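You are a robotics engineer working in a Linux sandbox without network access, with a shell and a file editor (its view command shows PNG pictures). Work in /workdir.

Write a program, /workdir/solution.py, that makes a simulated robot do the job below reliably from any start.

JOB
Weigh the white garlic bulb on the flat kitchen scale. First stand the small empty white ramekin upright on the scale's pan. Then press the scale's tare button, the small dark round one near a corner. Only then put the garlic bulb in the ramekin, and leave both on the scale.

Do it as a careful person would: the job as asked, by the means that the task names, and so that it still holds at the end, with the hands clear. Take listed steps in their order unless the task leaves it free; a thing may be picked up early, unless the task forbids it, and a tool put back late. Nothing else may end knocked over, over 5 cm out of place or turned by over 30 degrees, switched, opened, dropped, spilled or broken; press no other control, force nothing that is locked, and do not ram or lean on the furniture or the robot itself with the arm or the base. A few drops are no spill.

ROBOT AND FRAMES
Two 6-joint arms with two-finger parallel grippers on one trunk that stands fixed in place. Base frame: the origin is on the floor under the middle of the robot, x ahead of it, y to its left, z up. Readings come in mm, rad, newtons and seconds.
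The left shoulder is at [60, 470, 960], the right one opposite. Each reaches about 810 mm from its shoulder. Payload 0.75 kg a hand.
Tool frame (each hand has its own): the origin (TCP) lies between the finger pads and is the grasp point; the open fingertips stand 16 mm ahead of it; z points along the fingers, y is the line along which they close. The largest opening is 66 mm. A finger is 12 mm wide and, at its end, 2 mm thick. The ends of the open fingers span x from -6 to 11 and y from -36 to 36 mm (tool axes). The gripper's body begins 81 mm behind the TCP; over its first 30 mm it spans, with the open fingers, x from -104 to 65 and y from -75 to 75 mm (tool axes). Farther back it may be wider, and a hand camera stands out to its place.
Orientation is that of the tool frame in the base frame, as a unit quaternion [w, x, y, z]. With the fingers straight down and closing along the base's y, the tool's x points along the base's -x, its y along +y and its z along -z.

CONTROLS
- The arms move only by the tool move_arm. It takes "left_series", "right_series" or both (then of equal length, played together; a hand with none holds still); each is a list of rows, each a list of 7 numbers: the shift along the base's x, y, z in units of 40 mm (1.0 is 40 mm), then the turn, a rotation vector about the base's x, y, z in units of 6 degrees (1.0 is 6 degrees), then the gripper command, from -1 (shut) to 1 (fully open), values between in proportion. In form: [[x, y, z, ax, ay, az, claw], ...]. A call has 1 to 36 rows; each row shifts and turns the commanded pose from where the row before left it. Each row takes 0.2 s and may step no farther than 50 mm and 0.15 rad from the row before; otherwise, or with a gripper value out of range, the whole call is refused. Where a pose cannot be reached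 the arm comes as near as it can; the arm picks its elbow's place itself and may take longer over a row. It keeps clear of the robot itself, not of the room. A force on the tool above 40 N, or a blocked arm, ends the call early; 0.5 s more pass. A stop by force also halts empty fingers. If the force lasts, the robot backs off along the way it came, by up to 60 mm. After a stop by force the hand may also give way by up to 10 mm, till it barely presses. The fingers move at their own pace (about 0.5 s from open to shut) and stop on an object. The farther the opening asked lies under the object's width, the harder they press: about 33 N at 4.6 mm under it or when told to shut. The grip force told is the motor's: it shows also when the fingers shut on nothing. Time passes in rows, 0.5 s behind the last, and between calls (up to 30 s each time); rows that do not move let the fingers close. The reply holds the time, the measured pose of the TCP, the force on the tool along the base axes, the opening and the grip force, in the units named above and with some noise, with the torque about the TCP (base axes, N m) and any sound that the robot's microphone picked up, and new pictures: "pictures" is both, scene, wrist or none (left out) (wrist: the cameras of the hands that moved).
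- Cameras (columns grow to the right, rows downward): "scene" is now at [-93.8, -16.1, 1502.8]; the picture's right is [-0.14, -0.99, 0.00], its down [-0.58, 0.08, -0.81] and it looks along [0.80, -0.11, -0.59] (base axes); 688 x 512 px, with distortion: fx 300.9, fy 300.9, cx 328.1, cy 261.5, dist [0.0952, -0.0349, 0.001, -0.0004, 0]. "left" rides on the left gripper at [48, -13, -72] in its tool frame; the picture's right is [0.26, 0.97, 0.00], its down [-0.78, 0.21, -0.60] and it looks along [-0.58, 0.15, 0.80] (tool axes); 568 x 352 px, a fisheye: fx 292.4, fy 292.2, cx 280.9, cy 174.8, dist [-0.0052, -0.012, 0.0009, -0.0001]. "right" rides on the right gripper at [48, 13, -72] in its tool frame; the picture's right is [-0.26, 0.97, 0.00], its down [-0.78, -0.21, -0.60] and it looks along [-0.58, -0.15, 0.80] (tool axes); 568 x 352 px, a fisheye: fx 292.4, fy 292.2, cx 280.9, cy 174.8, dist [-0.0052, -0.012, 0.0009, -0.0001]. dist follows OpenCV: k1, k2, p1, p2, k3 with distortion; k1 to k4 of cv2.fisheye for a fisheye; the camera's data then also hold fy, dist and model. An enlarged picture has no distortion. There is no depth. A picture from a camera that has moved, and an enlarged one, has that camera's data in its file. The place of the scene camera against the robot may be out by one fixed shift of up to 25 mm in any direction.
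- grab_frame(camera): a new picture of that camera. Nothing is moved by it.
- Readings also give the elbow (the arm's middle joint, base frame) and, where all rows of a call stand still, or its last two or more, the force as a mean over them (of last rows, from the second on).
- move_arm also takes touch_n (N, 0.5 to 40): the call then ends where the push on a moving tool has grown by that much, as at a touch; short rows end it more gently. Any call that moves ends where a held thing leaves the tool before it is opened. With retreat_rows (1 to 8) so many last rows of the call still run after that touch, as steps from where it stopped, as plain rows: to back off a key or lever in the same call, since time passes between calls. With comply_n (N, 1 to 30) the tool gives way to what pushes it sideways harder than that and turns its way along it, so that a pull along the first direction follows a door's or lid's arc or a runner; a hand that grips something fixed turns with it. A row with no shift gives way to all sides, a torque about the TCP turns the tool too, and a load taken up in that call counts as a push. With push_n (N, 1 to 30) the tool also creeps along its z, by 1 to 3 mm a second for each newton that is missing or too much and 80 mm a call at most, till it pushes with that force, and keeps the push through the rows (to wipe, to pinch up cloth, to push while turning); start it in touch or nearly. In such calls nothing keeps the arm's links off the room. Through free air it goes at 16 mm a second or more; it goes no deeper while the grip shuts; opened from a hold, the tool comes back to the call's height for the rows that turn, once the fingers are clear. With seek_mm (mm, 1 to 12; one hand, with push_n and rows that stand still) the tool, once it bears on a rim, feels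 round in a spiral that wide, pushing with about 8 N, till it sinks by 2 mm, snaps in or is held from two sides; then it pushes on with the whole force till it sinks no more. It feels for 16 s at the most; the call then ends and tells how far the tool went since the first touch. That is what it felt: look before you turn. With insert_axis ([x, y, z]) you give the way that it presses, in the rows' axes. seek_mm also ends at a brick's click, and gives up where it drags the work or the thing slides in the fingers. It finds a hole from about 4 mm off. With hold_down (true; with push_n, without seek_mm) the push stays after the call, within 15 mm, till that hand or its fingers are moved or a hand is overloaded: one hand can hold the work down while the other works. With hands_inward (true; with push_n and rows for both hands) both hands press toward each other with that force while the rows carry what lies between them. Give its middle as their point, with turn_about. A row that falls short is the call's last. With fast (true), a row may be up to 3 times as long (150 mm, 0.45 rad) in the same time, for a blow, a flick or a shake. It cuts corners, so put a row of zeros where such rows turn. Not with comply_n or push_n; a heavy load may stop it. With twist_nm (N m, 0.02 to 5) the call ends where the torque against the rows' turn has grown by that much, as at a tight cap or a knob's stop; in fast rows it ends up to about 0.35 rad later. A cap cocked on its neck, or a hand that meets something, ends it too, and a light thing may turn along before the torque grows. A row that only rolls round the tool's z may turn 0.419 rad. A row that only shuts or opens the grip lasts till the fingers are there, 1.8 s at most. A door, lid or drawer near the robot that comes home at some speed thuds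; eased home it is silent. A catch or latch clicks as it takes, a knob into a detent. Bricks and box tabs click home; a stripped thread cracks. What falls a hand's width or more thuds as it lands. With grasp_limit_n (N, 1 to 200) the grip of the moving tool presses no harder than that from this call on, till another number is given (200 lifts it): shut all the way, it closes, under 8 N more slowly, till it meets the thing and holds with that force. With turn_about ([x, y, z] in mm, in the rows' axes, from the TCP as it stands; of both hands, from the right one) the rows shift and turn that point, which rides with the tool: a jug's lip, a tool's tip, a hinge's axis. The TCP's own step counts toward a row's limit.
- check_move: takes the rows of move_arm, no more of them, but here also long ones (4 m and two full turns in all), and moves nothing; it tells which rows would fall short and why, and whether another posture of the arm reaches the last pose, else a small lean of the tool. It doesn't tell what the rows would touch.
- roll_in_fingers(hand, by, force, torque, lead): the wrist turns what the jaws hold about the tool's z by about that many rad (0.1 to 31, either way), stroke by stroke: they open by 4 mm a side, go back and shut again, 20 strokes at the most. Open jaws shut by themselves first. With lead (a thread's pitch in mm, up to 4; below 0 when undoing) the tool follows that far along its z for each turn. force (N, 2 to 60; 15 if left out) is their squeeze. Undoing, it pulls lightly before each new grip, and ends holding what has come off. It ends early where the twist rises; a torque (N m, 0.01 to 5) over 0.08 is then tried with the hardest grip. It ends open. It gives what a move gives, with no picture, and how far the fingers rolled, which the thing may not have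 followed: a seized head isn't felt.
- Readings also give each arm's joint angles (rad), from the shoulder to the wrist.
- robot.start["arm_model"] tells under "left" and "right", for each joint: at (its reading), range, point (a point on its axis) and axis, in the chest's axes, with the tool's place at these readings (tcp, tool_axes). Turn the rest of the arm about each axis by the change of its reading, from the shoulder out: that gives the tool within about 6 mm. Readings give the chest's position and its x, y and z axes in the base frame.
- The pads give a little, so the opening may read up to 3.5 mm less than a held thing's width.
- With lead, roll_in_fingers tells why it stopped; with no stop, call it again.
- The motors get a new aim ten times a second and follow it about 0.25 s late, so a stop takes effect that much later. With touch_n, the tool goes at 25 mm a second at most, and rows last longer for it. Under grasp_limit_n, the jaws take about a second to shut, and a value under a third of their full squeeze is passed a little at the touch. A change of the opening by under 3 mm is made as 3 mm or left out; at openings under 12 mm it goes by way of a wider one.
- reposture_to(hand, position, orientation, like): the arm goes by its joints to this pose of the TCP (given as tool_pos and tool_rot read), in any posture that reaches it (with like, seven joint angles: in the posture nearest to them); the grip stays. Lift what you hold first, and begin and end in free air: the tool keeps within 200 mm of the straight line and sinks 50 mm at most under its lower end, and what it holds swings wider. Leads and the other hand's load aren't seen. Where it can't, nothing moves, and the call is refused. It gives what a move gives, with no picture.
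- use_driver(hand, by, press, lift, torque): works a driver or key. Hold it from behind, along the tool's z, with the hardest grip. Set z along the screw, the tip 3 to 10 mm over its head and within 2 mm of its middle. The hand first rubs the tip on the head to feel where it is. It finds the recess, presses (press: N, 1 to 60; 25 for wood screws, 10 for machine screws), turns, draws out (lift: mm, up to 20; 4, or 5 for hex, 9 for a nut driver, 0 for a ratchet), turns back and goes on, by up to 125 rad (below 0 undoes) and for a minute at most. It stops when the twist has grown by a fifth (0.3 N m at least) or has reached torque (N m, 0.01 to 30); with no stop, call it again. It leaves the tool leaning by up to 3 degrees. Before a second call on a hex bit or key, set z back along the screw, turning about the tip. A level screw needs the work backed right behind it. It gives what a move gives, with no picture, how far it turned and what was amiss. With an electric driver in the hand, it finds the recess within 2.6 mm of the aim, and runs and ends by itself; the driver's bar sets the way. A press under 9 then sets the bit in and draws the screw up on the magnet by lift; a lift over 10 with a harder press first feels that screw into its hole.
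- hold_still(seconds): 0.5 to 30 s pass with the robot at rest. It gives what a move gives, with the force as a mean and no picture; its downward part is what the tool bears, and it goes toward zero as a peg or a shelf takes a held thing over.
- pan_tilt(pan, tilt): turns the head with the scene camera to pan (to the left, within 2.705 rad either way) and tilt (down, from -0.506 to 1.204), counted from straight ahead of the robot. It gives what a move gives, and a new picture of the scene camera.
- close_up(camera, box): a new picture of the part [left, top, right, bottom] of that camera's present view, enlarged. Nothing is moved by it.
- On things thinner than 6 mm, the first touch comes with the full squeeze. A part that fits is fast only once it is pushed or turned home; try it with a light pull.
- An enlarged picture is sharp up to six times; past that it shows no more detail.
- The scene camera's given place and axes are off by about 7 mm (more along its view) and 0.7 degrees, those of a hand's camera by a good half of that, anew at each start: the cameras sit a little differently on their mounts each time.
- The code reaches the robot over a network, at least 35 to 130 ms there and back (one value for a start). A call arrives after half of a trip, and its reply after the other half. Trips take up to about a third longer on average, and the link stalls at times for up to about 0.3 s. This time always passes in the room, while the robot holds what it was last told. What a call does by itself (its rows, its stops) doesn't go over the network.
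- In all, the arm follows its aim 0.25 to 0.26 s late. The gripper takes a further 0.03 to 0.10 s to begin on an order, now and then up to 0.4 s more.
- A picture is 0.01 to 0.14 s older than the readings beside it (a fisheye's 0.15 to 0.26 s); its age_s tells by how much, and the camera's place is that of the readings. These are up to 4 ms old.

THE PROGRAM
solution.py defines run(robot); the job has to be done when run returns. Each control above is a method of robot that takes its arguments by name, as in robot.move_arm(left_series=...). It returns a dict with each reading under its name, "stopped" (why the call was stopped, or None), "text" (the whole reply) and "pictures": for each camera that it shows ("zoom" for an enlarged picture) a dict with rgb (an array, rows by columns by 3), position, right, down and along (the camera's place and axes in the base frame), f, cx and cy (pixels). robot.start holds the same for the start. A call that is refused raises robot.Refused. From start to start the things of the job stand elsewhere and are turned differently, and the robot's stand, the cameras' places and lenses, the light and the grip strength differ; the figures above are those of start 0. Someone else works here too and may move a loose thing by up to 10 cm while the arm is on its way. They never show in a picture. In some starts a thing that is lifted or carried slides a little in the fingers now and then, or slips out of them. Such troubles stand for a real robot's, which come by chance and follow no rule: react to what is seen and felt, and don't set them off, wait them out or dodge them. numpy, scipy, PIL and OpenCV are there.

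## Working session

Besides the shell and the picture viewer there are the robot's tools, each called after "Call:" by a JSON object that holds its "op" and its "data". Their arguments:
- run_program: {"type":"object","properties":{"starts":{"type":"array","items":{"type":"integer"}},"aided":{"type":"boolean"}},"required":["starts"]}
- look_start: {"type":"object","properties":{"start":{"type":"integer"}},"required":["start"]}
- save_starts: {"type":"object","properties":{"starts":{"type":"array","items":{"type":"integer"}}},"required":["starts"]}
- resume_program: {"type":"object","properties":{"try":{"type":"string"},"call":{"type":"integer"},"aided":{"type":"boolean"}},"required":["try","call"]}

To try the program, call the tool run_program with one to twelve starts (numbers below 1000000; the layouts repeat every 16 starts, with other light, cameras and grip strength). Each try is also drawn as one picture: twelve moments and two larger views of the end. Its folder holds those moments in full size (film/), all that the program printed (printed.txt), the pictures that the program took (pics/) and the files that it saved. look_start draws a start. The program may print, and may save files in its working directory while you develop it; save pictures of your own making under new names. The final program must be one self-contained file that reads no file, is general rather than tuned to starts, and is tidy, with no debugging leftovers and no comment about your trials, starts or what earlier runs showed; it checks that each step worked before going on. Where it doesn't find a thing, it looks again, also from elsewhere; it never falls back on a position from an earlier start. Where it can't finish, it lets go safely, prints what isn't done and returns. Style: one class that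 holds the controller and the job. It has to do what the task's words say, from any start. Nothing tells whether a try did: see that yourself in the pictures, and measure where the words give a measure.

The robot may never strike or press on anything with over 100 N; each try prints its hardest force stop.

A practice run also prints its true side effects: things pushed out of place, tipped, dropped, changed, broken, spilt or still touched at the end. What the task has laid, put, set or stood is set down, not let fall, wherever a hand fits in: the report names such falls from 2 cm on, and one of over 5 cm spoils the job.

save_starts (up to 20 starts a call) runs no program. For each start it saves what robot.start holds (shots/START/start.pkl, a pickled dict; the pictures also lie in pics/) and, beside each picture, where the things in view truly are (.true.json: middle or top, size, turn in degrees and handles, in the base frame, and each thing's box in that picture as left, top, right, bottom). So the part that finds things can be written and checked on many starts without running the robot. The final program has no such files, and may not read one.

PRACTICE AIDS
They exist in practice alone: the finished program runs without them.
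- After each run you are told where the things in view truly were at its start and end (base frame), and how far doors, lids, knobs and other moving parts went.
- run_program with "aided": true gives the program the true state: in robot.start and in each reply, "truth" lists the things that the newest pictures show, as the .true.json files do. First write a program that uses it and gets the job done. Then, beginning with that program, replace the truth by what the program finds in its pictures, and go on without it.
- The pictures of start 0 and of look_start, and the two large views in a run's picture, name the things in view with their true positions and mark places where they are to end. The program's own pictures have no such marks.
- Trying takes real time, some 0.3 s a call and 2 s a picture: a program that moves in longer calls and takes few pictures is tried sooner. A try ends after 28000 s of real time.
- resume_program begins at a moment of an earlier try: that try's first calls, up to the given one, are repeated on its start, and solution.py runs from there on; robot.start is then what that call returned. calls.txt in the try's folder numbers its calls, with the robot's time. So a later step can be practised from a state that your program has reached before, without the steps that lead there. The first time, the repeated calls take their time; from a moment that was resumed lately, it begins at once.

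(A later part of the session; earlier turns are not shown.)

Call:
{"op": "run_program", "data": {"starts": [76,77,78,79,80,81]}}

```text
start 76: the program ran to its end; ended at 164 s after 144 calls; force stops 0; side effects: none; picture: runs/020_start76/film.png
truly, at the start (base frame, mm): ramekin middle [506.0, -90.0, 923.0], turned 163.0 degrees; kitchen scale pan top [452.0, 70.0, 918.0], turned 90.0 degrees; kitchen scale tare button middle [556.0, 125.0, 919.0], slid to -0.0 (shut 0.0, open 2.0); garlic bulb middle [409.0, -198.0, 926.0], turned 126.0 degrees; kitchen scale middle [470.0, 70.0, 909.0], turned 90.0 degrees; tomato middle [430.0, -350.0, 925.0], turned 90.0 degrees
truly, at the end (base frame, mm): ramekin middle [439.0, 74.0, 941.0], turned -173.0 degrees; kitchen scale pan top [452.0, 70.0, 918.0], turned 90.0 degrees; kitchen scale tare button middle [556.0, 125.0, 919.0], slid to -0.0 (shut 0.0, open 2.0); garlic bulb middle [433.0, 80.0, 952.0], turned 128.0 degrees; tomato middle [430.0, -350.0, 925.0], turned 90.0 degrees; dough ball middle [462.0, 501.0, 919.0]; dough ball middle [575.0, 429.0, 922.0]; dough ball middle [556.0, 603.0, 918.0]; baking tray middle [613.0, 468.0, 913.0], turned 139.0 degrees; dough ball middle [669.0, 521.0, 918.0]; dough ball middle [667.0, 331.0, 917.0]
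truly, parts that move: kitchen scale tare button slides from 0 (shut) to 2 (open) mm: -0 at the start, -0 to 2 on the way, -0 at the end
Done.

start 77: the program ran to its end; ended at 146 s after 122 calls; force stops 0; side effects: none; picture: runs/020_start77/film.png
truly, at the start (base frame, mm): ramekin middle [402.0, -39.0, 923.0], turned -102.0 degrees; kitchen scale pan top [452.0, 120.0, 918.0], turned 90.0 degrees; kitchen scale tare button middle [556.0, 175.0, 919.0], slid to -0.0 (shut 0.0, open 2.0); garlic bulb middle [445.0, -210.0, 926.0], turned -158.0 degrees; kitchen scale middle [470.0, 120.0, 909.0], turned 90.0 degrees; tomato middle [430.0, -300.0, 925.0], turned 90.0 degrees
truly, at the end (base frame, mm): ramekin middle [436.0, 124.0, 941.0], turned -66.0 degrees; kitchen scale pan top [452.0, 120.0, 918.0], turned 90.0 degrees; kitchen scale tare button middle [556.0, 175.0, 919.0], slid to -0.0 (shut 0.0, open 2.0); garlic bulb middle [441.0, 122.0, 952.0], turned -131.0 degrees; dough ball middle [462.0, 551.0, 919.0]; tomato middle [430.0, -300.0, 925.0], turned 90.0 degrees; dough ball middle [575.0, 479.0, 922.0]; baking tray middle [613.0, 518.0, 913.0], turned 139.0 degrees; dough ball middle [556.0, 653.0, 918.0]; dough ball middle [667.0, 381.0, 917.0]; dough ball middle [669.0, 571.0, 918.0]; kitchen scale middle [470.0, 120.0, 909.0], turned 90.0 degrees
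truly, parts that move: kitchen scale tare button slides from 0 (shut) to 2 (open) mm: -0 at the start, -0 to 2 on the way, -0 at the end
Done.

start 78: the program ran to its end; ended at 139 s after 120 calls; force stops 0; side effects: none; picture: runs/020_start78/film.png
truly, at the start (base frame, mm): ramekin middle [424.0, -79.0, 923.0], turned -72.0 degrees; kitchen scale pan top [452.0, 120.0, 918.0], turned 90.0 degrees; kitchen scale tare button middle [556.0, 175.0, 919.0], slid to -0.0 (shut 0.0, open 2.0); garlic bulb middle [525.0, -192.0, 926.0], turned -161.0 degrees; kitchen scale middle [470.0, 120.0, 909.0], turned 90.0 degrees; tomato middle [430.0, -300.0, 925.0], turned 90.0 degrees
truly, at the end (base frame, mm): ramekin middle [444.0, 120.0, 941.0], turned -40.0 degrees; kitchen scale pan top [452.0, 120.0, 918.0], turned 90.0 degrees; kitchen scale tare button middle [556.0, 175.0, 919.0], slid to -0.0 (shut 0.0, open 2.0); garlic bulb middle [442.0, 123.0, 952.0], turned -128.0 degrees; dough ball middle [462.0, 551.0, 919.0]; tomato middle [430.0, -300.0, 925.0], turned 90.0 degrees; dough ball middle [575.0, 479.0, 922.0]; baking tray middle [613.0, 518.0, 913.0], turned 139.0 degrees; dough ball middle [556.0, 653.0, 918.0]; dough ball middle [667.0, 381.0, 917.0]; dough ball middle [669.0, 571.0, 918.0]; kitchen scale middle [470.0, 120.0, 909.0], turned 90.0 degrees
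truly, parts that move: kitchen scale tare button slides from 0 (shut) to 2 (open) mm: -0 at the start, -0 to 2 on the way, -0 at the end
Done.

start 79: the program ran to its end; ended at 133 s after 118 calls; force stops 0; side effects: none; picture: runs/020_start79/film.png
truly, at the start (base frame, mm): ramekin middle [469.0, 24.0, 923.0], turned -34.0 degrees; kitchen scale pan top [452.0, 220.0, 918.0], turned 90.0 degrees; kitchen scale tare button middle [556.0, 275.0, 919.0], slid to -0.0 (shut 0.0, open 2.0); garlic bulb middle [477.0, -94.0, 926.0], turned -8.0 degrees; tomato middle [430.0, -200.0, 925.0], turned 90.0 degrees; kitchen scale middle [470.0, 220.0, 909.0], turned 90.0 degrees
truly, at the end (base frame, mm): ramekin middle [451.0, 221.0, 941.0], turned -32.0 degrees; kitchen scale pan top [452.0, 220.0, 918.0], turned 90.0 degrees; kitchen scale tare button middle [556.0, 275.0, 919.0], slid to -0.0 (shut 0.0, open 2.0); garlic bulb middle [449.0, 223.0, 952.0], turned 14.0 degrees; dough ball middle [462.0, 651.0, 919.0]; dough ball middle [575.0, 579.0, 922.0]; kitchen scale middle [470.0, 220.0, 909.0], turned 90.0 degrees; tomato middle [430.0, -200.0, 925.0], turned 90.0 degrees; baking tray middle [613.0, 618.0, 913.0], turned 139.0 degrees; dough ball middle [667.0, 481.0, 917.0]; dough ball middle [556.0, 753.0, 918.0]
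truly, parts that move: kitchen scale tare button slides from 0 (shut) to 2 (open) mm: -0 at the start, -0 to 2 on the way, -0 at the end
Done.

start 80: the program ran to its end; ended at 158 s after 139 calls; force stops 0; side effects: none; picture: runs/020_start80/film.png
truly, at the start (base frame, mm): ramekin middle [509.0, -37.0, 923.0], turned 85.0 degrees; kitchen scale pan top [452.0, 120.0, 918.0], turned 90.0 degrees; kitchen scale tare button middle [556.0, 175.0, 919.0], slid to -0.0 (shut 0.0, open 2.0); garlic bulb middle [396.0, -165.0, 926.0], turned -118.0 degrees; kitchen scale middle [470.0, 120.0, 909.0], turned 90.0 degrees; tomato middle [430.0, -300.0, 925.0], turned 90.0 degrees
truly, at the end (base frame, mm): ramekin middle [440.0, 126.0, 941.0], turned 92.0 degrees; kitchen scale pan top [452.0, 120.0, 918.0], turned 90.0 degrees; kitchen scale tare button middle [556.0, 175.0, 919.0], slid to -0.0 (shut 0.0, open 2.0); garlic bulb middle [435.0, 128.0, 952.0], turned -102.0 degrees; dough ball middle [462.0, 551.0, 919.0]; tomato middle [430.0, -300.0, 925.0], turned 90.0 degrees; dough ball middle [575.0, 479.0, 922.0]; baking tray middle [613.0, 518.0, 913.0], turned 139.0 degrees; dough ball middle [556.0, 653.0, 918.0]; dough ball middle [667.0, 381.0, 917.0]; dough ball middle [669.0, 571.0, 918.0]; kitchen scale middle [470.0, 120.0, 909.0], turned 90.0 degrees
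truly, parts that move: kitchen scale tare button slides from 0 (shut) to 2 (open) mm: -0 at the start, -0 to 2 on the way, -0 at the end
Done.

start 81: the program ran to its end; ended at 130 s after 113 calls; force stops 0; side effects: none; picture: runs/020_start81/film.png
truly, at the start (base frame, mm): ramekin middle [341.0, -94.0, 923.0], turned -138.0 degrees; kitchen scale pan top [352.0, 120.0, 918.0], turned 90.0 degrees; kitchen scale tare button middle [456.0, 175.0, 919.0], slid to -0.0 (shut 0.0, open 2.0); garlic bulb middle [395.0, -203.0, 926.0], turned -164.0 degrees; kitchen scale middle [370.0, 120.0, 909.0], turned 90.0 degrees; tomato middle [330.0, -300.0, 925.0], turned 90.0 degrees; serving spoon middle [619.0, 1.0, 955.0], turned 93.0 degrees; flour bowl middle [615.0, 46.0, 940.0], turned 90.0 degrees; basil sprig middle [673.0, -143.0, 986.0], turned 88.0 degrees; basil sprig middle [677.0, -193.0, 995.0], turned 89.0 degrees
truly, at the end (base frame, mm): ramekin middle [345.0, 119.0, 941.0], turned -137.0 degrees; kitchen scale pan top [352.0, 120.0, 918.0], turned 90.0 degrees; kitchen scale tare button middle [456.0, 175.0, 919.0], slid to -0.0 (shut 0.0, open 2.0); garlic bulb middle [348.0, 126.0, 952.0], turned -136.0 degrees; dough ball middle [361.0, 551.0, 919.0]; dough ball middle [475.0, 479.0, 922.0]; tomato middle [330.0, -300.0, 925.0], turned 90.0 degrees; baking tray middle [513.0, 518.0, 913.0], turned 139.0 degrees; dough ball middle [456.0, 654.0, 918.0]; dough ball middle [566.0, 381.0, 917.0]; dough ball middle [569.0, 571.0, 918.0]; dough ball middle [665.0, 479.0, 917.0]; kitchen scale middle [370.0, 120.0, 909.0], turned 90.0 degrees; basil sprig middle [677.0, -193.0, 995.0], turned 89.0 degrees
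truly, parts that move: kitchen scale tare button slides from 0 (shut) to 2 (open) mm: -0 at the start, -0 to 2 on the way, -0 at the end
Done.
```

View /workdir/runs/020_start76/film.png

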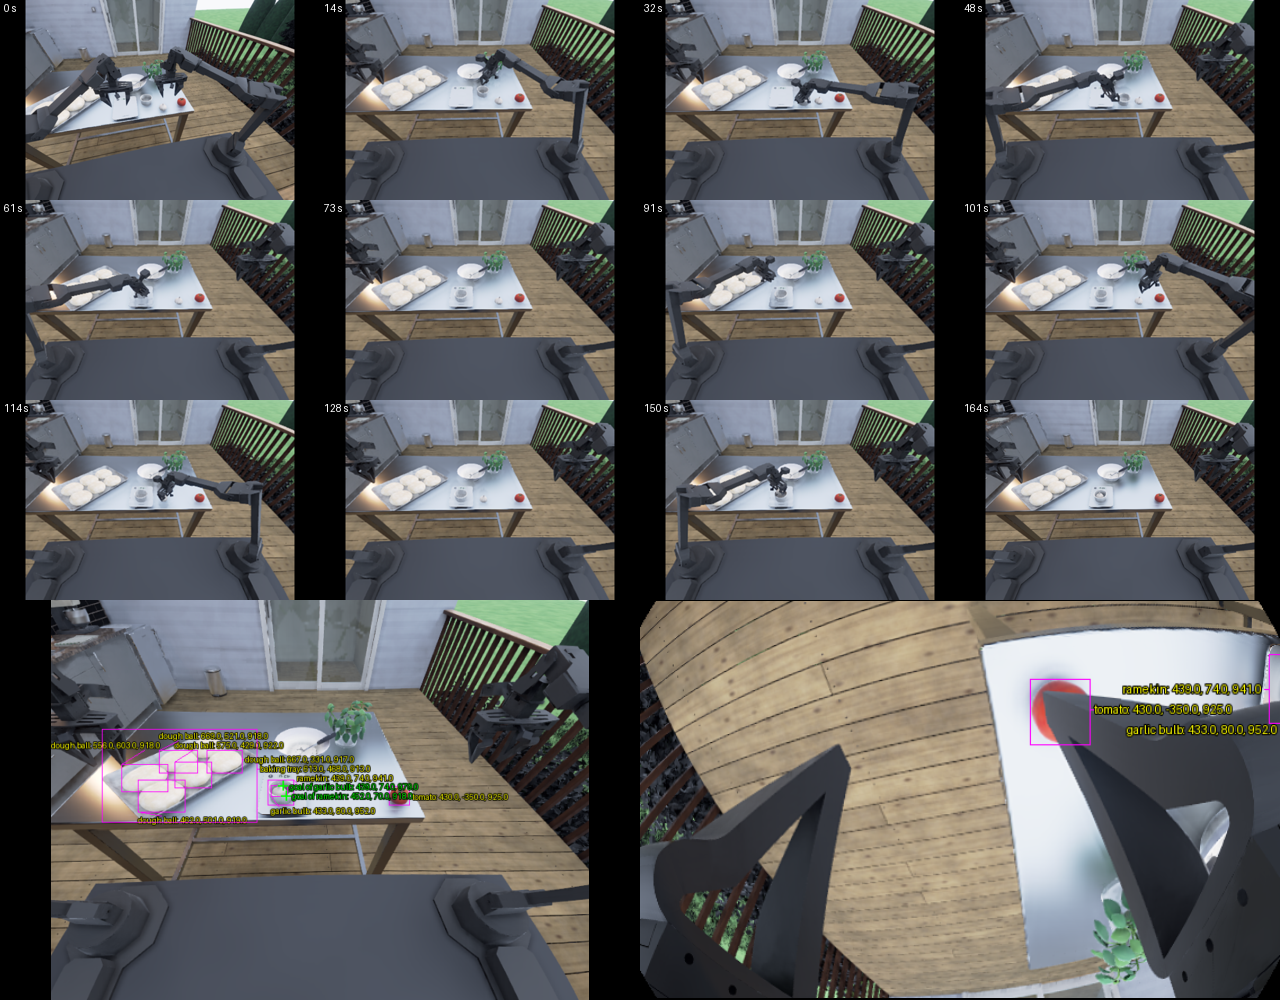

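```bash
cd /workdir && ls runs/020_start76 runs/020_start76/film; head -5 runs/020_start76/calls.txt | cut -c1-200; cat runs/020_start*/printed.txt
```

```text
runs/020_start76:
calls.txt
film
film.png
pics
printed.txt
solution.py

runs/020_start76/film:
00_0s.png
01_14s.png
02_32s.png
03_48s.png
04_61s.png
05_73s.png
06_91s.png
07_101s.png
08_114s.png
09_128s.png
10_150s.png
11_164s.png
1 2.6 s move_arm
2 4.8 s move_arm
3 6.0 s pan_tilt
4 6.0 s close_up
5 6.7 s close_up
Done.
Done.
Done.
Done.
Done.
Done.
```

Call:
{"op": "run_program", "data": {"starts": [82,83,84,85,86,87,88,89,90,91]}}

```text
start 82: the program ran to its end; ended at 189 s after 146 calls; force stops 0; side effects: none; picture: runs/021_start82/film.png
truly, at the start (base frame, mm): ramekin middle [352.0, -69.0, 923.0], turned 179.0 degrees; kitchen scale pan top [402.0, 120.0, 918.0], turned 90.0 degrees; kitchen scale tare button middle [506.0, 175.0, 919.0], slid to -0.0 (shut 0.0, open 2.0); garlic bulb middle [466.0, -188.0, 926.0], turned -135.0 degrees; kitchen scale middle [420.0, 120.0, 909.0], turned 90.0 degrees; tomato middle [380.0, -300.0, 925.0], turned 90.0 degrees; serving spoon middle [669.0, 1.0, 955.0], turned 93.0 degrees
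truly, at the end (base frame, mm): ramekin middle [396.0, 127.0, 941.0], turned -142.0 degrees; kitchen scale pan top [402.0, 120.0, 918.0], turned 90.0 degrees; kitchen scale tare button middle [506.0, 175.0, 919.0], slid to -0.0 (shut 0.0, open 2.0); garlic bulb middle [395.0, 124.0, 952.0], turned -106.0 degrees; dough ball middle [412.0, 551.0, 919.0]; tomato middle [380.0, -300.0, 925.0], turned 90.0 degrees; dough ball middle [525.0, 479.0, 922.0]; baking tray middle [563.0, 518.0, 913.0], turned 139.0 degrees; dough ball middle [506.0, 653.0, 918.0]; dough ball middle [617.0, 381.0, 917.0]; dough ball middle [619.0, 571.0, 918.0]; kitchen scale middle [420.0, 120.0, 909.0], turned 90.0 degrees
truly, parts that move: kitchen scale tare button slides from 0 (shut) to 2 (open) mm: -0 at the start, -0 to 2 on the way, -0 at the end
Trouble: the left arm was stopped: stopped in row 6 (left hand): the held thing left the tool; the commanded pose is now the measured one.
Done.

start 83: the program ran to its end; ended at 172 s after 123 calls; force stops 0; side effects: none; picture: runs/021_start83/film.png
truly, at the start (base frame, mm): ramekin middle [444.0, -24.0, 923.0], turned 58.0 degrees; kitchen scale pan top [402.0, 170.0, 918.0], turned 90.0 degrees; kitchen scale tare button middle [506.0, 225.0, 919.0], slid to -0.0 (shut 0.0, open 2.0); garlic bulb middle [440.0, -135.0, 926.0], turned 109.0 degrees; tomato middle [380.0, -250.0, 925.0], turned 90.0 degrees; kitchen scale middle [420.0, 170.0, 909.0], turned 90.0 degrees; flour bowl middle [665.0, 96.0, 940.0], turned 90.0 degrees; serving spoon middle [669.0, 51.0, 955.0], turned 93.0 degrees
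truly, at the end (base frame, mm): ramekin middle [388.0, 174.0, 941.0], turned 87.0 degrees; kitchen scale pan top [402.0, 170.0, 918.0], turned 90.0 degrees; kitchen scale tare button middle [506.0, 225.0, 919.0], slid to -0.0 (shut 0.0, open 2.0); garlic bulb middle [382.0, 178.0, 952.0], turned 175.0 degrees; dough ball middle [412.0, 601.0, 919.0]; dough ball middle [525.0, 529.0, 922.0]; tomato middle [380.0, -250.0, 925.0], turned 90.0 degrees; baking tray middle [563.0, 568.0, 913.0], turned 139.0 degrees; dough ball middle [617.0, 431.0, 917.0]; kitchen scale middle [420.0, 170.0, 909.0], turned 90.0 degrees; dough ball middle [506.0, 703.0, 918.0]; dough ball middle [619.0, 621.0, 918.0]
truly, parts that move: kitchen scale tare button slides from 0 (shut) to 2 (open) mm: -0 at the start, -0 to 2 on the way, -0 at the end
Done.

start 84: the program ran to its end; ended at 202 s after 139 calls; force stops 0; side effects: none; picture: runs/021_start84/film.png
truly, at the start (base frame, mm): ramekin middle [432.0, -133.0, 923.0], turned 0.0 degrees; kitchen scale pan top [452.0, 70.0, 918.0], turned 90.0 degrees; kitchen scale tare button middle [556.0, 125.0, 919.0], slid to -0.0 (shut 0.0, open 2.0); garlic bulb middle [387.0, -251.0, 926.0], turned 106.0 degrees; tomato middle [430.0, -350.0, 925.0], turned 90.0 degrees; kitchen scale middle [470.0, 70.0, 909.0], turned 90.0 degrees
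truly, at the end (base frame, mm): ramekin middle [440.0, 73.0, 941.0], turned 27.0 degrees; kitchen scale pan top [452.0, 70.0, 918.0], turned 90.0 degrees; kitchen scale tare button middle [556.0, 125.0, 919.0], slid to -0.0 (shut 0.0, open 2.0); garlic bulb middle [431.0, 78.0, 952.0], turned -158.0 degrees; tomato middle [430.0, -350.0, 925.0], turned 90.0 degrees; dough ball middle [462.0, 501.0, 919.0]; dough ball middle [575.0, 429.0, 922.0]; dough ball middle [556.0, 603.0, 918.0]; baking tray middle [613.0, 468.0, 913.0], turned 139.0 degrees; dough ball middle [669.0, 521.0, 918.0]; dough ball middle [667.0, 331.0, 917.0]
truly, parts that move: kitchen scale tare button slides from 0 (shut) to 2 (open) mm: -0 at the start, -0 to 2 on the way, -0 at the end
Trouble: the right hand does not see the ramekin.
Done.

start 85: the program ran to its end; ended at 120 s after 87 calls; force stops 0; side effects: none; picture: runs/021_start85/film.png
truly, at the start (base frame, mm): ramekin middle [368.0, -171.0, 923.0], turned 136.0 degrees; kitchen scale pan top [402.0, 70.0, 918.0], turned 90.0 degrees; kitchen scale tare button middle [506.0, 125.0, 919.0], slid to -0.0 (shut 0.0, open 2.0); garlic bulb middle [459.0, -304.0, 926.0], turned 97.0 degrees; kitchen scale middle [420.0, 70.0, 909.0], turned 90.0 degrees; tomato middle [380.0, -350.0, 925.0], turned 90.0 degrees; serving spoon middle [669.0, -49.0, 955.0], turned 93.0 degrees; flour bowl middle [665.0, -4.0, 940.0], turned 90.0 degrees
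truly, at the end (base frame, mm): ramekin middle [392.0, 69.0, 941.0], turned 165.0 degrees; kitchen scale pan top [402.0, 70.0, 918.0], turned 90.0 degrees; kitchen scale tare button middle [506.0, 125.0, 919.0], slid to -0.0 (shut 0.0, open 2.0); garlic bulb middle [395.0, 78.0, 952.0], turned 133.0 degrees; tomato middle [380.0, -350.0, 925.0], turned 90.0 degrees; dough ball middle [412.0, 501.0, 919.0]; dough ball middle [525.0, 429.0, 922.0]; dough ball middle [506.0, 603.0, 918.0]; baking tray middle [563.0, 468.0, 913.0], turned 139.0 degrees; dough ball middle [619.0, 521.0, 918.0]; dough ball middle [617.0, 331.0, 917.0]
truly, parts that move: kitchen scale tare button slides from 0 (shut) to 2 (open) mm: -0 at the start, -0 to 2 on the way, -0 at the end
Done.

start 86: the program ran to its end; ended at 154 s after 122 calls; force stops 0; side effects: none; picture: runs/021_start86/film.png
truly, at the start (base frame, mm): ramekin middle [436.0, -52.0, 923.0], turned 32.0 degrees; kitchen scale pan top [452.0, 120.0, 918.0], turned 90.0 degrees; kitchen scale tare button middle [556.0, 175.0, 919.0], slid to -0.0 (shut 0.0, open 2.0); garlic bulb middle [472.0, -169.0, 926.0], turned -74.0 degrees; kitchen scale middle [470.0, 120.0, 909.0], turned 90.0 degrees; tomato middle [430.0, -300.0, 925.0], turned 90.0 degrees
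truly, at the end (base frame, mm): ramekin middle [446.0, 124.0, 941.0], turned 61.0 degrees; kitchen scale pan top [452.0, 120.0, 918.0], turned 90.0 degrees; kitchen scale tare button middle [556.0, 175.0, 919.0], slid to -0.0 (shut 0.0, open 2.0); garlic bulb middle [445.0, 126.0, 952.0], turned -49.0 degrees; dough ball middle [462.0, 551.0, 919.0]; tomato middle [430.0, -300.0, 925.0], turned 90.0 degrees; dough ball middle [575.0, 479.0, 922.0]; baking tray middle [613.0, 518.0, 913.0], turned 139.0 degrees; dough ball middle [556.0, 653.0, 918.0]; dough ball middle [667.0, 381.0, 917.0]; dough ball middle [669.0, 571.0, 918.0]; kitchen scale middle [470.0, 120.0, 909.0], turned 90.0 degrees
truly, parts that move: kitchen scale tare button slides from 0 (shut) to 2 (open) mm: -0 at the start, -0 to 2 on the way, -0 at the end
Done.

start 87: the program ran to its end; ended at 177 s after 130 calls; force stops 0; side effects: none; picture: runs/021_start87/film.png
truly, at the start (base frame, mm): ramekin middle [484.0, -111.0, 923.0], turned -98.0 degrees; kitchen scale pan top [402.0, 70.0, 918.0], turned 90.0 degrees; kitchen scale tare button middle [506.0, 125.0, 919.0], slid to -0.0 (shut 0.0, open 2.0); garlic bulb middle [383.0, -160.0, 926.0], turned 99.0 degrees; kitchen scale middle [420.0, 70.0, 909.0], turned 90.0 degrees; tomato middle [380.0, -350.0, 925.0], turned 90.0 degrees; serving spoon middle [669.0, -49.0, 955.0], turned 93.0 degrees; basil sprig middle [727.0, -244.0, 995.0], turned 89.0 degrees; basil sprig middle [723.0, -194.0, 986.0], turned 88.0 degrees
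truly, at the end (base frame, mm): ramekin middle [394.0, 69.0, 941.0], turned -82.0 degrees; kitchen scale pan top [402.0, 70.0, 918.0], turned 90.0 degrees; kitchen scale tare button middle [506.0, 125.0, 919.0], slid to -0.0 (shut 0.0, open 2.0); garlic bulb middle [400.0, 78.0, 952.0], turned 118.0 degrees; tomato middle [380.0, -350.0, 925.0], turned 90.0 degrees; dough ball middle [412.0, 501.0, 919.0]; dough ball middle [525.0, 429.0, 922.0]; dough ball middle [506.0, 603.0, 918.0]; baking tray middle [563.0, 468.0, 913.0], turned 139.0 degrees; dough ball middle [619.0, 521.0, 918.0]; dough ball middle [617.0, 331.0, 917.0]
truly, parts that move: kitchen scale tare button slides from 0 (shut) to 2 (open) mm: -0 at the start, -0 to 2 on the way, -0 at the end
Trouble: the ramekin was not borne at the height of its place.
Done.

start 88: the program ran to its end; ended at 150 s after 118 calls; force stops 0; side effects: none; picture: runs/021_start88/film.png
truly, at the start (base frame, mm): ramekin middle [522.0, -90.0, 923.0], turned 89.0 degrees; kitchen scale pan top [452.0, 70.0, 918.0], turned 90.0 degrees; kitchen scale tare button middle [556.0, 125.0, 919.0], slid to -0.0 (shut 0.0, open 2.0); garlic bulb middle [516.0, -259.0, 926.0], turned 151.0 degrees; kitchen scale middle [470.0, 70.0, 909.0], turned 90.0 degrees; tomato middle [430.0, -350.0, 925.0], turned 90.0 degrees
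truly, at the end (base frame, mm): ramekin middle [450.0, 67.0, 941.0], turned 62.0 degrees; kitchen scale pan top [452.0, 70.0, 918.0], turned 90.0 degrees; kitchen scale tare button middle [556.0, 125.0, 919.0], slid to -0.0 (shut 0.0, open 2.0); garlic bulb middle [456.0, 73.0, 952.0], turned -160.0 degrees; tomato middle [430.0, -350.0, 925.0], turned 90.0 degrees; dough ball middle [462.0, 501.0, 919.0]; dough ball middle [575.0, 429.0, 922.0]; dough ball middle [556.0, 603.0, 918.0]; baking tray middle [613.0, 468.0, 913.0], turned 139.0 degrees; dough ball middle [669.0, 521.0, 918.0]; dough ball middle [667.0, 331.0, 917.0]
truly, parts that move: kitchen scale tare button slides from 0 (shut) to 2 (open) mm: -0 at the start, -0 to 2 on the way, -0 at the end
Trouble: the right arm was stopped: stopped in row 6 (right hand): the held thing left the tool; the commanded pose is now the measured one.
Done.

start 89: the program ran to its end; ended at 176 s after 142 calls; force stops 0; side effects: none; picture: runs/021_start89/film.png
truly, at the start (base frame, mm): ramekin middle [394.0, -181.0, 923.0], turned -7.0 degrees; kitchen scale pan top [452.0, 120.0, 918.0], turned 90.0 degrees; kitchen scale tare button middle [556.0, 175.0, 919.0], slid to -0.0 (shut 0.0, open 2.0); garlic bulb middle [576.0, -170.0, 926.0], turned -171.0 degrees; tomato middle [430.0, -300.0, 925.0], turned 90.0 degrees; kitchen scale middle [470.0, 120.0, 909.0], turned 90.0 degrees
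truly, at the end (base frame, mm): ramekin middle [446.0, 134.0, 941.0], turned 48.0 degrees; kitchen scale pan top [452.0, 120.0, 918.0], turned 90.0 degrees; kitchen scale tare button middle [556.0, 175.0, 919.0], slid to -0.0 (shut 0.0, open 2.0); garlic bulb middle [450.0, 130.0, 952.0], turned -122.0 degrees; dough ball middle [462.0, 551.0, 919.0]; tomato middle [430.0, -300.0, 925.0], turned 90.0 degrees; dough ball middle [575.0, 479.0, 922.0]; baking tray middle [613.0, 518.0, 913.0], turned 139.0 degrees; dough ball middle [556.0, 653.0, 918.0]; dough ball middle [667.0, 381.0, 917.0]; dough ball middle [669.0, 571.0, 918.0]; kitchen scale middle [470.0, 120.0, 909.0], turned 90.0 degrees
truly, parts that move: kitchen scale tare button slides from 0 (shut) to 2 (open) mm: -0 at the start, -0 to 2 on the way, -0 at the end
Done.

start 90: the simulator could not run this start; take another

start 91: the simulator could not run this start; take another
```

```bash
cd /workdir && ls runs/020_start76/pics | grep png | tail -8
```

```text
150_zoom.png
152_zoom.png
154_zoom.png
163_zoom.png
164_zoom.png
165_zoom.png
166_zoom.png
167_zoom.png
```

```bash
cd /workdir && cat > dev/ends.py <<'EOF'
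import sys,glob,cv2,numpy as np,re
tiles=[]
for pat in sys.argv[1:]:
  for d in sorted(glob.glob(f'/workdir/runs/{pat}_start*'),key=lambda s:int(s.split('start')[-1])):
    f=sorted(glob.glob(d+'/pics/*_zoom.png'))
    if not f or not glob.glob(d+'/film/*'): continue
    im=cv2.resize(cv2.imread(f[-1]),(320,238),interpolation=cv2.INTER_AREA)
    cv2.putText(im,d.split('start')[-1],(4,18),0,.6,(0,0,255),2); tiles.append(im)
while len(tiles)%4: tiles.append(tiles[0]*0)
cv2.imwrite('/workdir/dev/ends.png',np.vstack([np.hstack(tiles[i:i+4]) for i in range(0,len(tiles),4)]))
EOF
python3 dev/ends.py 020 021; ls runs | tail -4; df -h /workdir | tail -1; du -sh runs
```

```text
021_start88
021_start89
021_start90
021_start91
/dev/vda        252G  6.9G   75G   9% /
5.5G	runs
```

View /workdir/dev/ends.png

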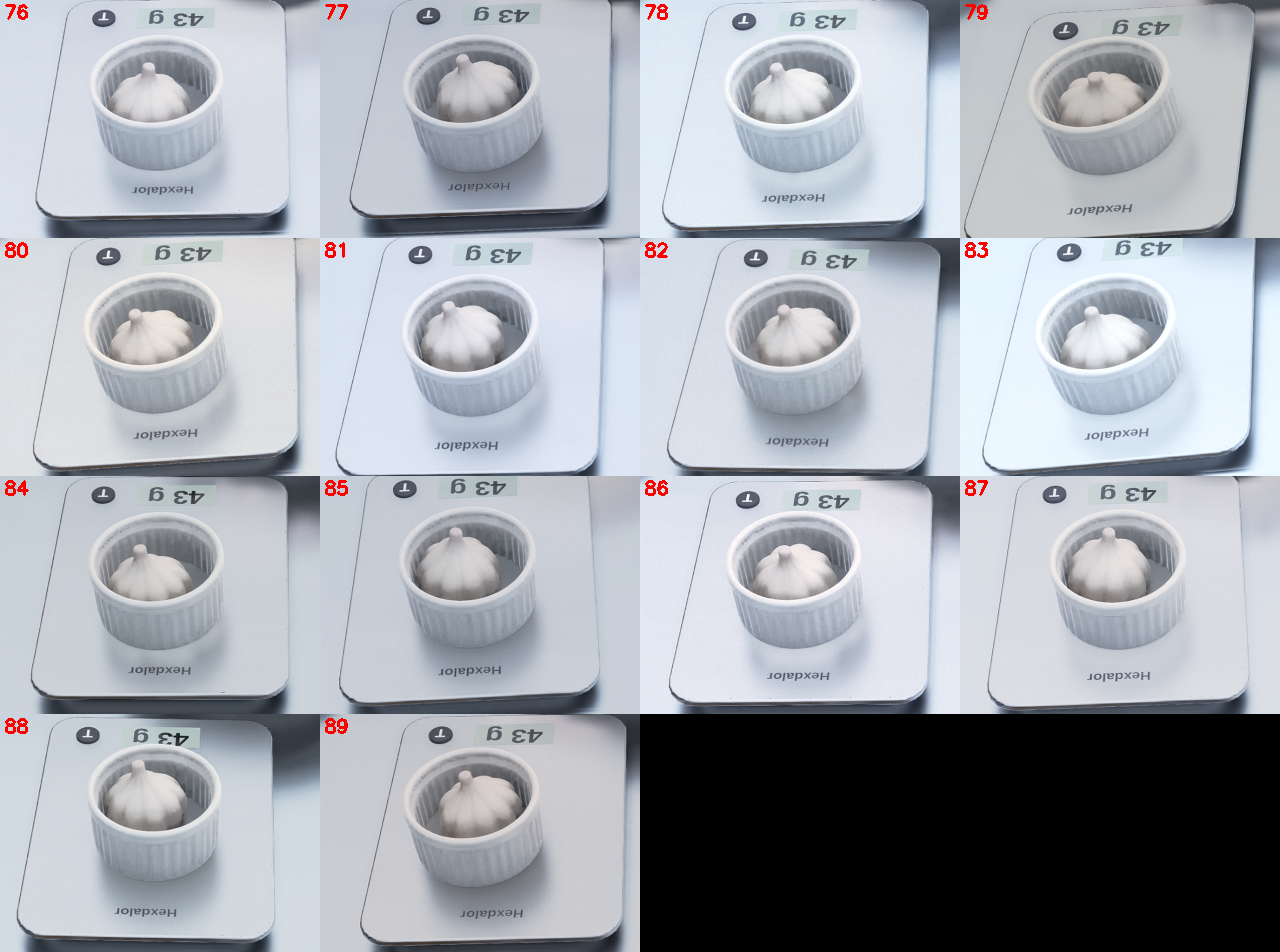

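```bash
cd /workdir && cat > dev/zooms.py <<'EOF'
import sys,glob,cv2,numpy as np,json
# zooms.py run first last
d,a,b=sys.argv[1],int(sys.argv[2]),int(sys.argv[3]); tiles=[]
for f in sorted(glob.glob(f'/workdir/runs/{d}/pics/*_zoom.png')):
    n=int(f.split('/')[-1][:3])
    if a<=n<=b:
        im=cv2.resize(cv2.imread(f),(213,150),interpolation=cv2.INTER_AREA); cv2.putText(im,str(n),(4,16),0,.5,(0,0,255),2); tiles.append(im)
while len(tiles)%6: tiles.append(tiles[0]*0)
cv2.imwrite('/workdir/dev/'+(sys.argv[4] if len(sys.argv)>4 else 'z')+'.png',np.vstack([np.hstack(tiles[i:i+6]) for i in range(0,len(tiles),6)]))
EOF
python3 dev/zooms.py 021_start87 0 75 z1; python3 dev/zooms.py 021_start82 0 75 z2; python3 dev/zooms.py 021_start88 0 60 z3; python3 dev/zooms.py 021_start84 0 45 z4
```

```text
(no output)
```

View /workdir/dev/z1.png

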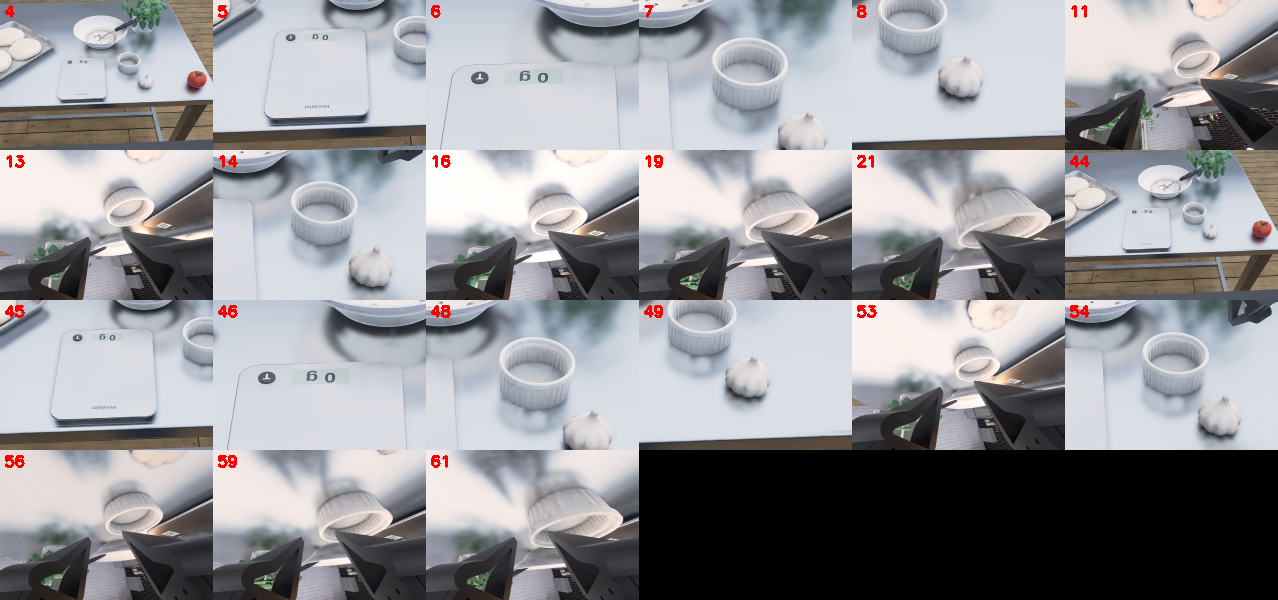

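View /workdir/dev/z2.png

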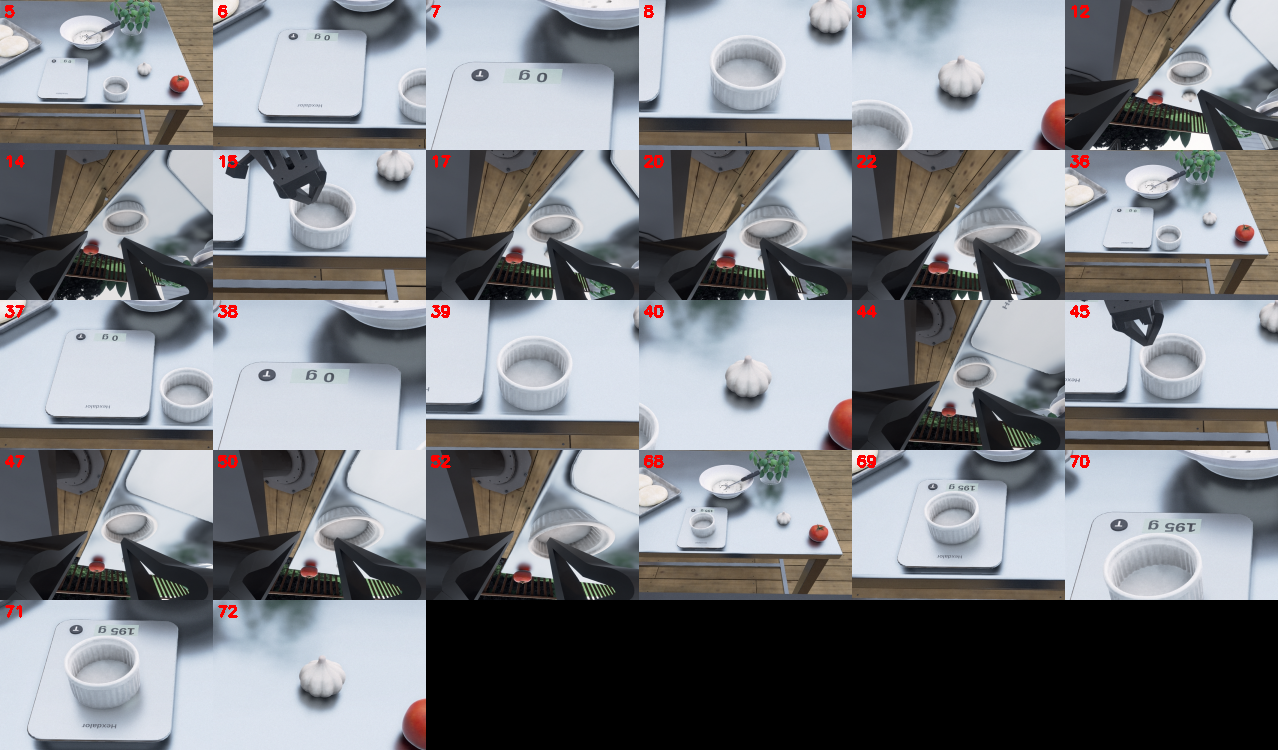

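View /workdir/dev/z3.png

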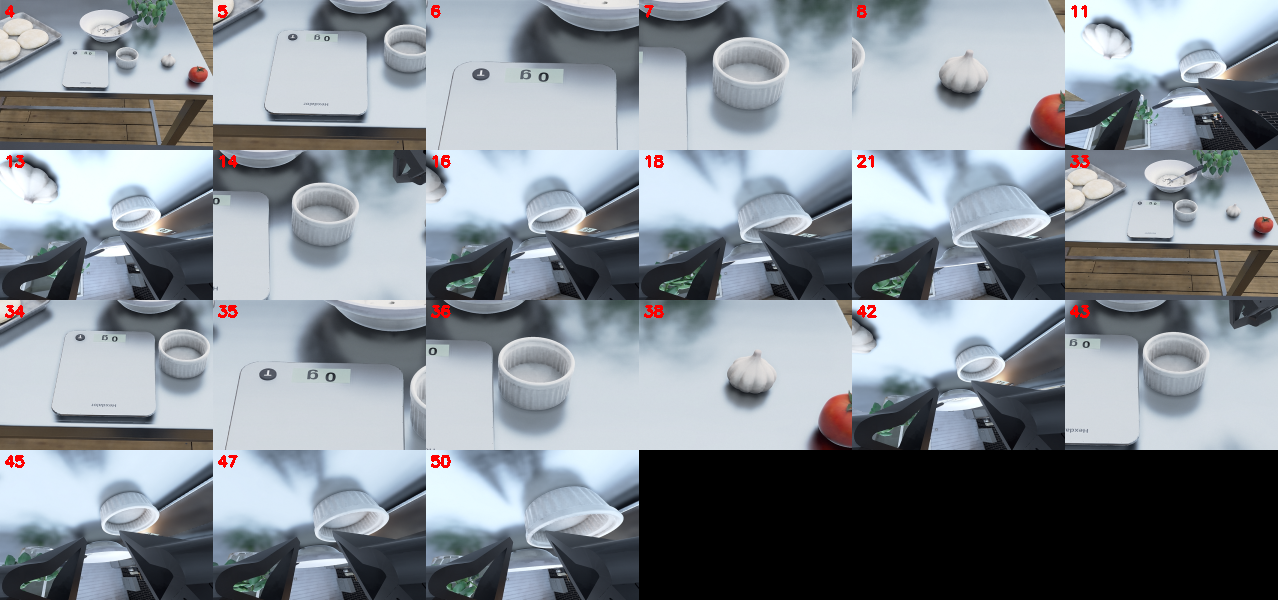

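View /workdir/dev/z4.png

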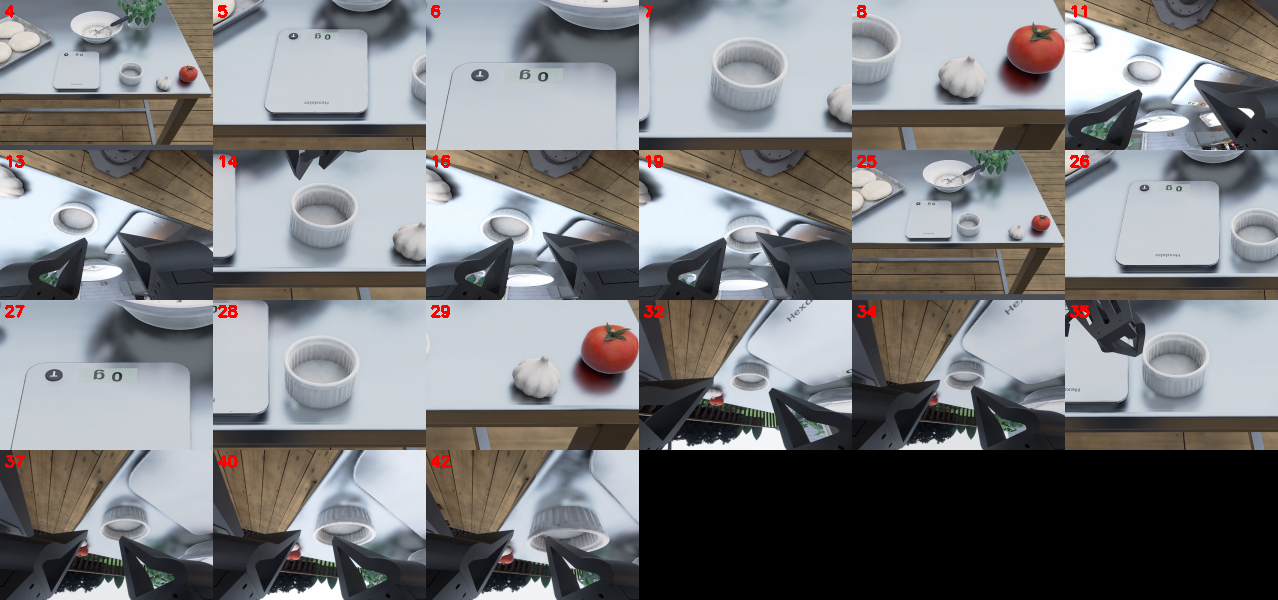

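Call:
{"op": "run_program", "data": {"starts": [106,107,108,109,110,111,112,113,114,115,116,117]}}

```text
start 106: the simulator could not run this start; take another

start 107: the program ran to its end; ended at 182 s after 124 calls; force stops 0; side effects: none; picture: runs/022_start107/film.png
truly, at the start (base frame, mm): ramekin middle [413.0, -44.0, 923.0], turned -161.0 degrees; kitchen scale pan top [452.0, 120.0, 918.0], turned 90.0 degrees; kitchen scale tare button middle [556.0, 175.0, 919.0], slid to -0.0 (shut 0.0, open 2.0); garlic bulb middle [413.0, -165.0, 926.0], turned -149.0 degrees; kitchen scale middle [470.0, 120.0, 909.0], turned 90.0 degrees; tomato middle [430.0, -300.0, 925.0], turned 90.0 degrees
truly, at the end (base frame, mm): ramekin middle [444.0, 126.0, 941.0], turned -133.0 degrees; kitchen scale pan top [452.0, 120.0, 918.0], turned 90.0 degrees; kitchen scale tare button middle [556.0, 175.0, 919.0], slid to -0.0 (shut 0.0, open 2.0); garlic bulb middle [437.0, 132.0, 952.0], turned -108.0 degrees; dough ball middle [462.0, 551.0, 919.0]; tomato middle [430.0, -300.0, 925.0], turned 90.0 degrees; dough ball middle [575.0, 479.0, 922.0]; baking tray middle [613.0, 518.0, 913.0], turned 139.0 degrees; dough ball middle [556.0, 653.0, 918.0]; dough ball middle [667.0, 381.0, 917.0]; dough ball middle [669.0, 571.0, 918.0]; kitchen scale middle [470.0, 120.0, 909.0], turned 90.0 degrees
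truly, parts that move: kitchen scale tare button slides from 0 (shut) to 2 (open) mm: -0 at the start, -0 to 2 on the way, -0 at the end
Done.

start 108: the simulator could not run this start; take another

start 109: the simulator could not run this start; take another

start 110: the simulator could not run this start; take another

start 111: the program did not end by itself; ended at 70 s after 65 calls; force stops 0; side effects: none; picture: runs/022_start111/film.png
truly, at the start (base frame, mm): ramekin middle [469.0, 24.0, 923.0], turned -34.0 degrees; kitchen scale pan top [452.0, 220.0, 918.0], turned 90.0 degrees; kitchen scale tare button middle [556.0, 275.0, 919.0], slid to -0.0 (shut 0.0, open 2.0); garlic bulb middle [477.0, -94.0, 926.0], turned -8.0 degrees; kitchen scale middle [470.0, 220.0, 909.0], turned 90.0 degrees; tomato middle [430.0, -200.0, 925.0], turned 90.0 degrees
truly, at the end (base frame, mm): ramekin middle [453.0, 222.0, 941.0], turned -5.0 degrees; kitchen scale pan top [452.0, 220.0, 918.0], turned 90.0 degrees; kitchen scale tare button middle [556.0, 275.0, 919.0], slid to -0.0 (shut 0.0, open 2.0); garlic bulb middle [477.0, -94.0, 926.0], turned -8.0 degrees; kitchen scale middle [470.0, 220.0, 909.0], turned 90.0 degrees; flour bowl middle [715.0, 146.0, 940.0], turned 90.0 degrees; dough ball middle [667.0, 481.0, 917.0]; serving spoon middle [719.0, 101.0, 955.0], turned 93.0 degrees; dough ball middle [575.0, 579.0, 922.0]; tomato middle [430.0, -200.0, 925.0], turned 90.0 degrees; baking tray middle [613.0, 618.0, 913.0], turned 139.0 degrees; dough ball middle [765.0, 579.0, 917.0]; dough ball middle [462.0, 651.0, 919.0]; basil sprig middle [773.0, -44.0, 986.0], turned 88.0 degrees; basil sprig middle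 [838.0, -13.0, 997.0], turned 69.0 degrees; dough ball middle [669.0, 671.0, 918.0]
truly, parts that move: kitchen scale tare button slides from 0 (shut) to 2 (open) mm: -0 at the start, -0 to -0 on the way, -0 at the end
Trouble: the left arm was stopped: stopped in row 6 (left hand): the held thing left the tool; the commanded pose is now the measured one.

start 112: the simulator could not run this start; take another

start 113: the simulator could not run this start; take another

start 114: the program ran to its end; ended at 199 s after 121 calls; force stops 0; side effects: none; picture: runs/022_start114/film.png
truly, at the start (base frame, mm): ramekin middle [352.0, -69.0, 923.0], turned 179.0 degrees; kitchen scale pan top [402.0, 120.0, 918.0], turned 90.0 degrees; kitchen scale tare button middle [506.0, 175.0, 919.0], slid to -0.0 (shut 0.0, open 2.0); garlic bulb middle [466.0, -188.0, 926.0], turned -135.0 degrees; kitchen scale middle [420.0, 120.0, 909.0], turned 90.0 degrees; tomato middle [380.0, -300.0, 925.0], turned 90.0 degrees; serving spoon middle [669.0, 1.0, 955.0], turned 93.0 degrees
truly, at the end (base frame, mm): ramekin middle [397.0, 130.0, 941.0], turned 178.0 degrees; kitchen scale pan top [402.0, 120.0, 918.0], turned 90.0 degrees; kitchen scale tare button middle [506.0, 175.0, 919.0], slid to -0.0 (shut 0.0, open 2.0); garlic bulb middle [398.0, 130.0, 952.0], turned -105.0 degrees; dough ball middle [412.0, 551.0, 919.0]; tomato middle [380.0, -300.0, 925.0], turned 90.0 degrees; dough ball middle [525.0, 479.0, 922.0]; baking tray middle [563.0, 518.0, 913.0], turned 139.0 degrees; dough ball middle [506.0, 653.0, 918.0]; dough ball middle [617.0, 381.0, 917.0]; dough ball middle [619.0, 571.0, 918.0]; kitchen scale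 middle [420.0, 120.0, 909.0], turned 90.0 degrees
truly, parts that move: kitchen scale tare button slides from 0 (shut) to 2 (open) mm: -0 at the start, -0 to 2 on the way, -0 at the end
Done.

start 115: the program ran to its end; ended at 204 s after 115 calls; force stops 0; side effects: none; picture: runs/022_start115/film.png
truly, at the start (base frame, mm): ramekin middle [444.0, -24.0, 923.0], turned 58.0 degrees; kitchen scale pan top [402.0, 170.0, 918.0], turned 90.0 degrees; kitchen scale tare button middle [506.0, 225.0, 919.0], slid to -0.0 (shut 0.0, open 2.0); garlic bulb middle [440.0, -135.0, 926.0], turned 109.0 degrees; kitchen scale middle [420.0, 170.0, 909.0], turned 90.0 degrees; tomato middle [380.0, -250.0, 925.0], turned 90.0 degrees; flour bowl middle [665.0, 96.0, 940.0], turned 90.0 degrees
truly, at the end (base frame, mm): ramekin middle [399.0, 169.0, 941.0], turned 57.0 degrees; kitchen scale pan top [402.0, 170.0, 918.0], turned 90.0 degrees; kitchen scale tare button middle [506.0, 225.0, 919.0], slid to -0.0 (shut 0.0, open 2.0); garlic bulb middle [397.0, 172.0, 952.0], turned 179.0 degrees; dough ball middle [411.0, 601.0, 919.0]; dough ball middle [525.0, 529.0, 922.0]; tomato middle [380.0, -250.0, 925.0], turned 90.0 degrees; baking tray middle [563.0, 568.0, 913.0], turned 139.0 degrees; dough ball middle [616.0, 431.0, 917.0]; kitchen scale middle [420.0, 170.0, 909.0], turned 90.0 degrees; dough ball middle [506.0, 704.0, 918.0]; dough ball middle [619.0, 621.0, 918.0]
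truly, parts that move: kitchen scale tare button slides from 0 (shut) to 2 (open) mm: -0 at the start, -0 to 2 on the way, -0 at the end
Done.

start 116: the simulator could not run this start; take another

start 117: the simulator could not run this start; take another
```

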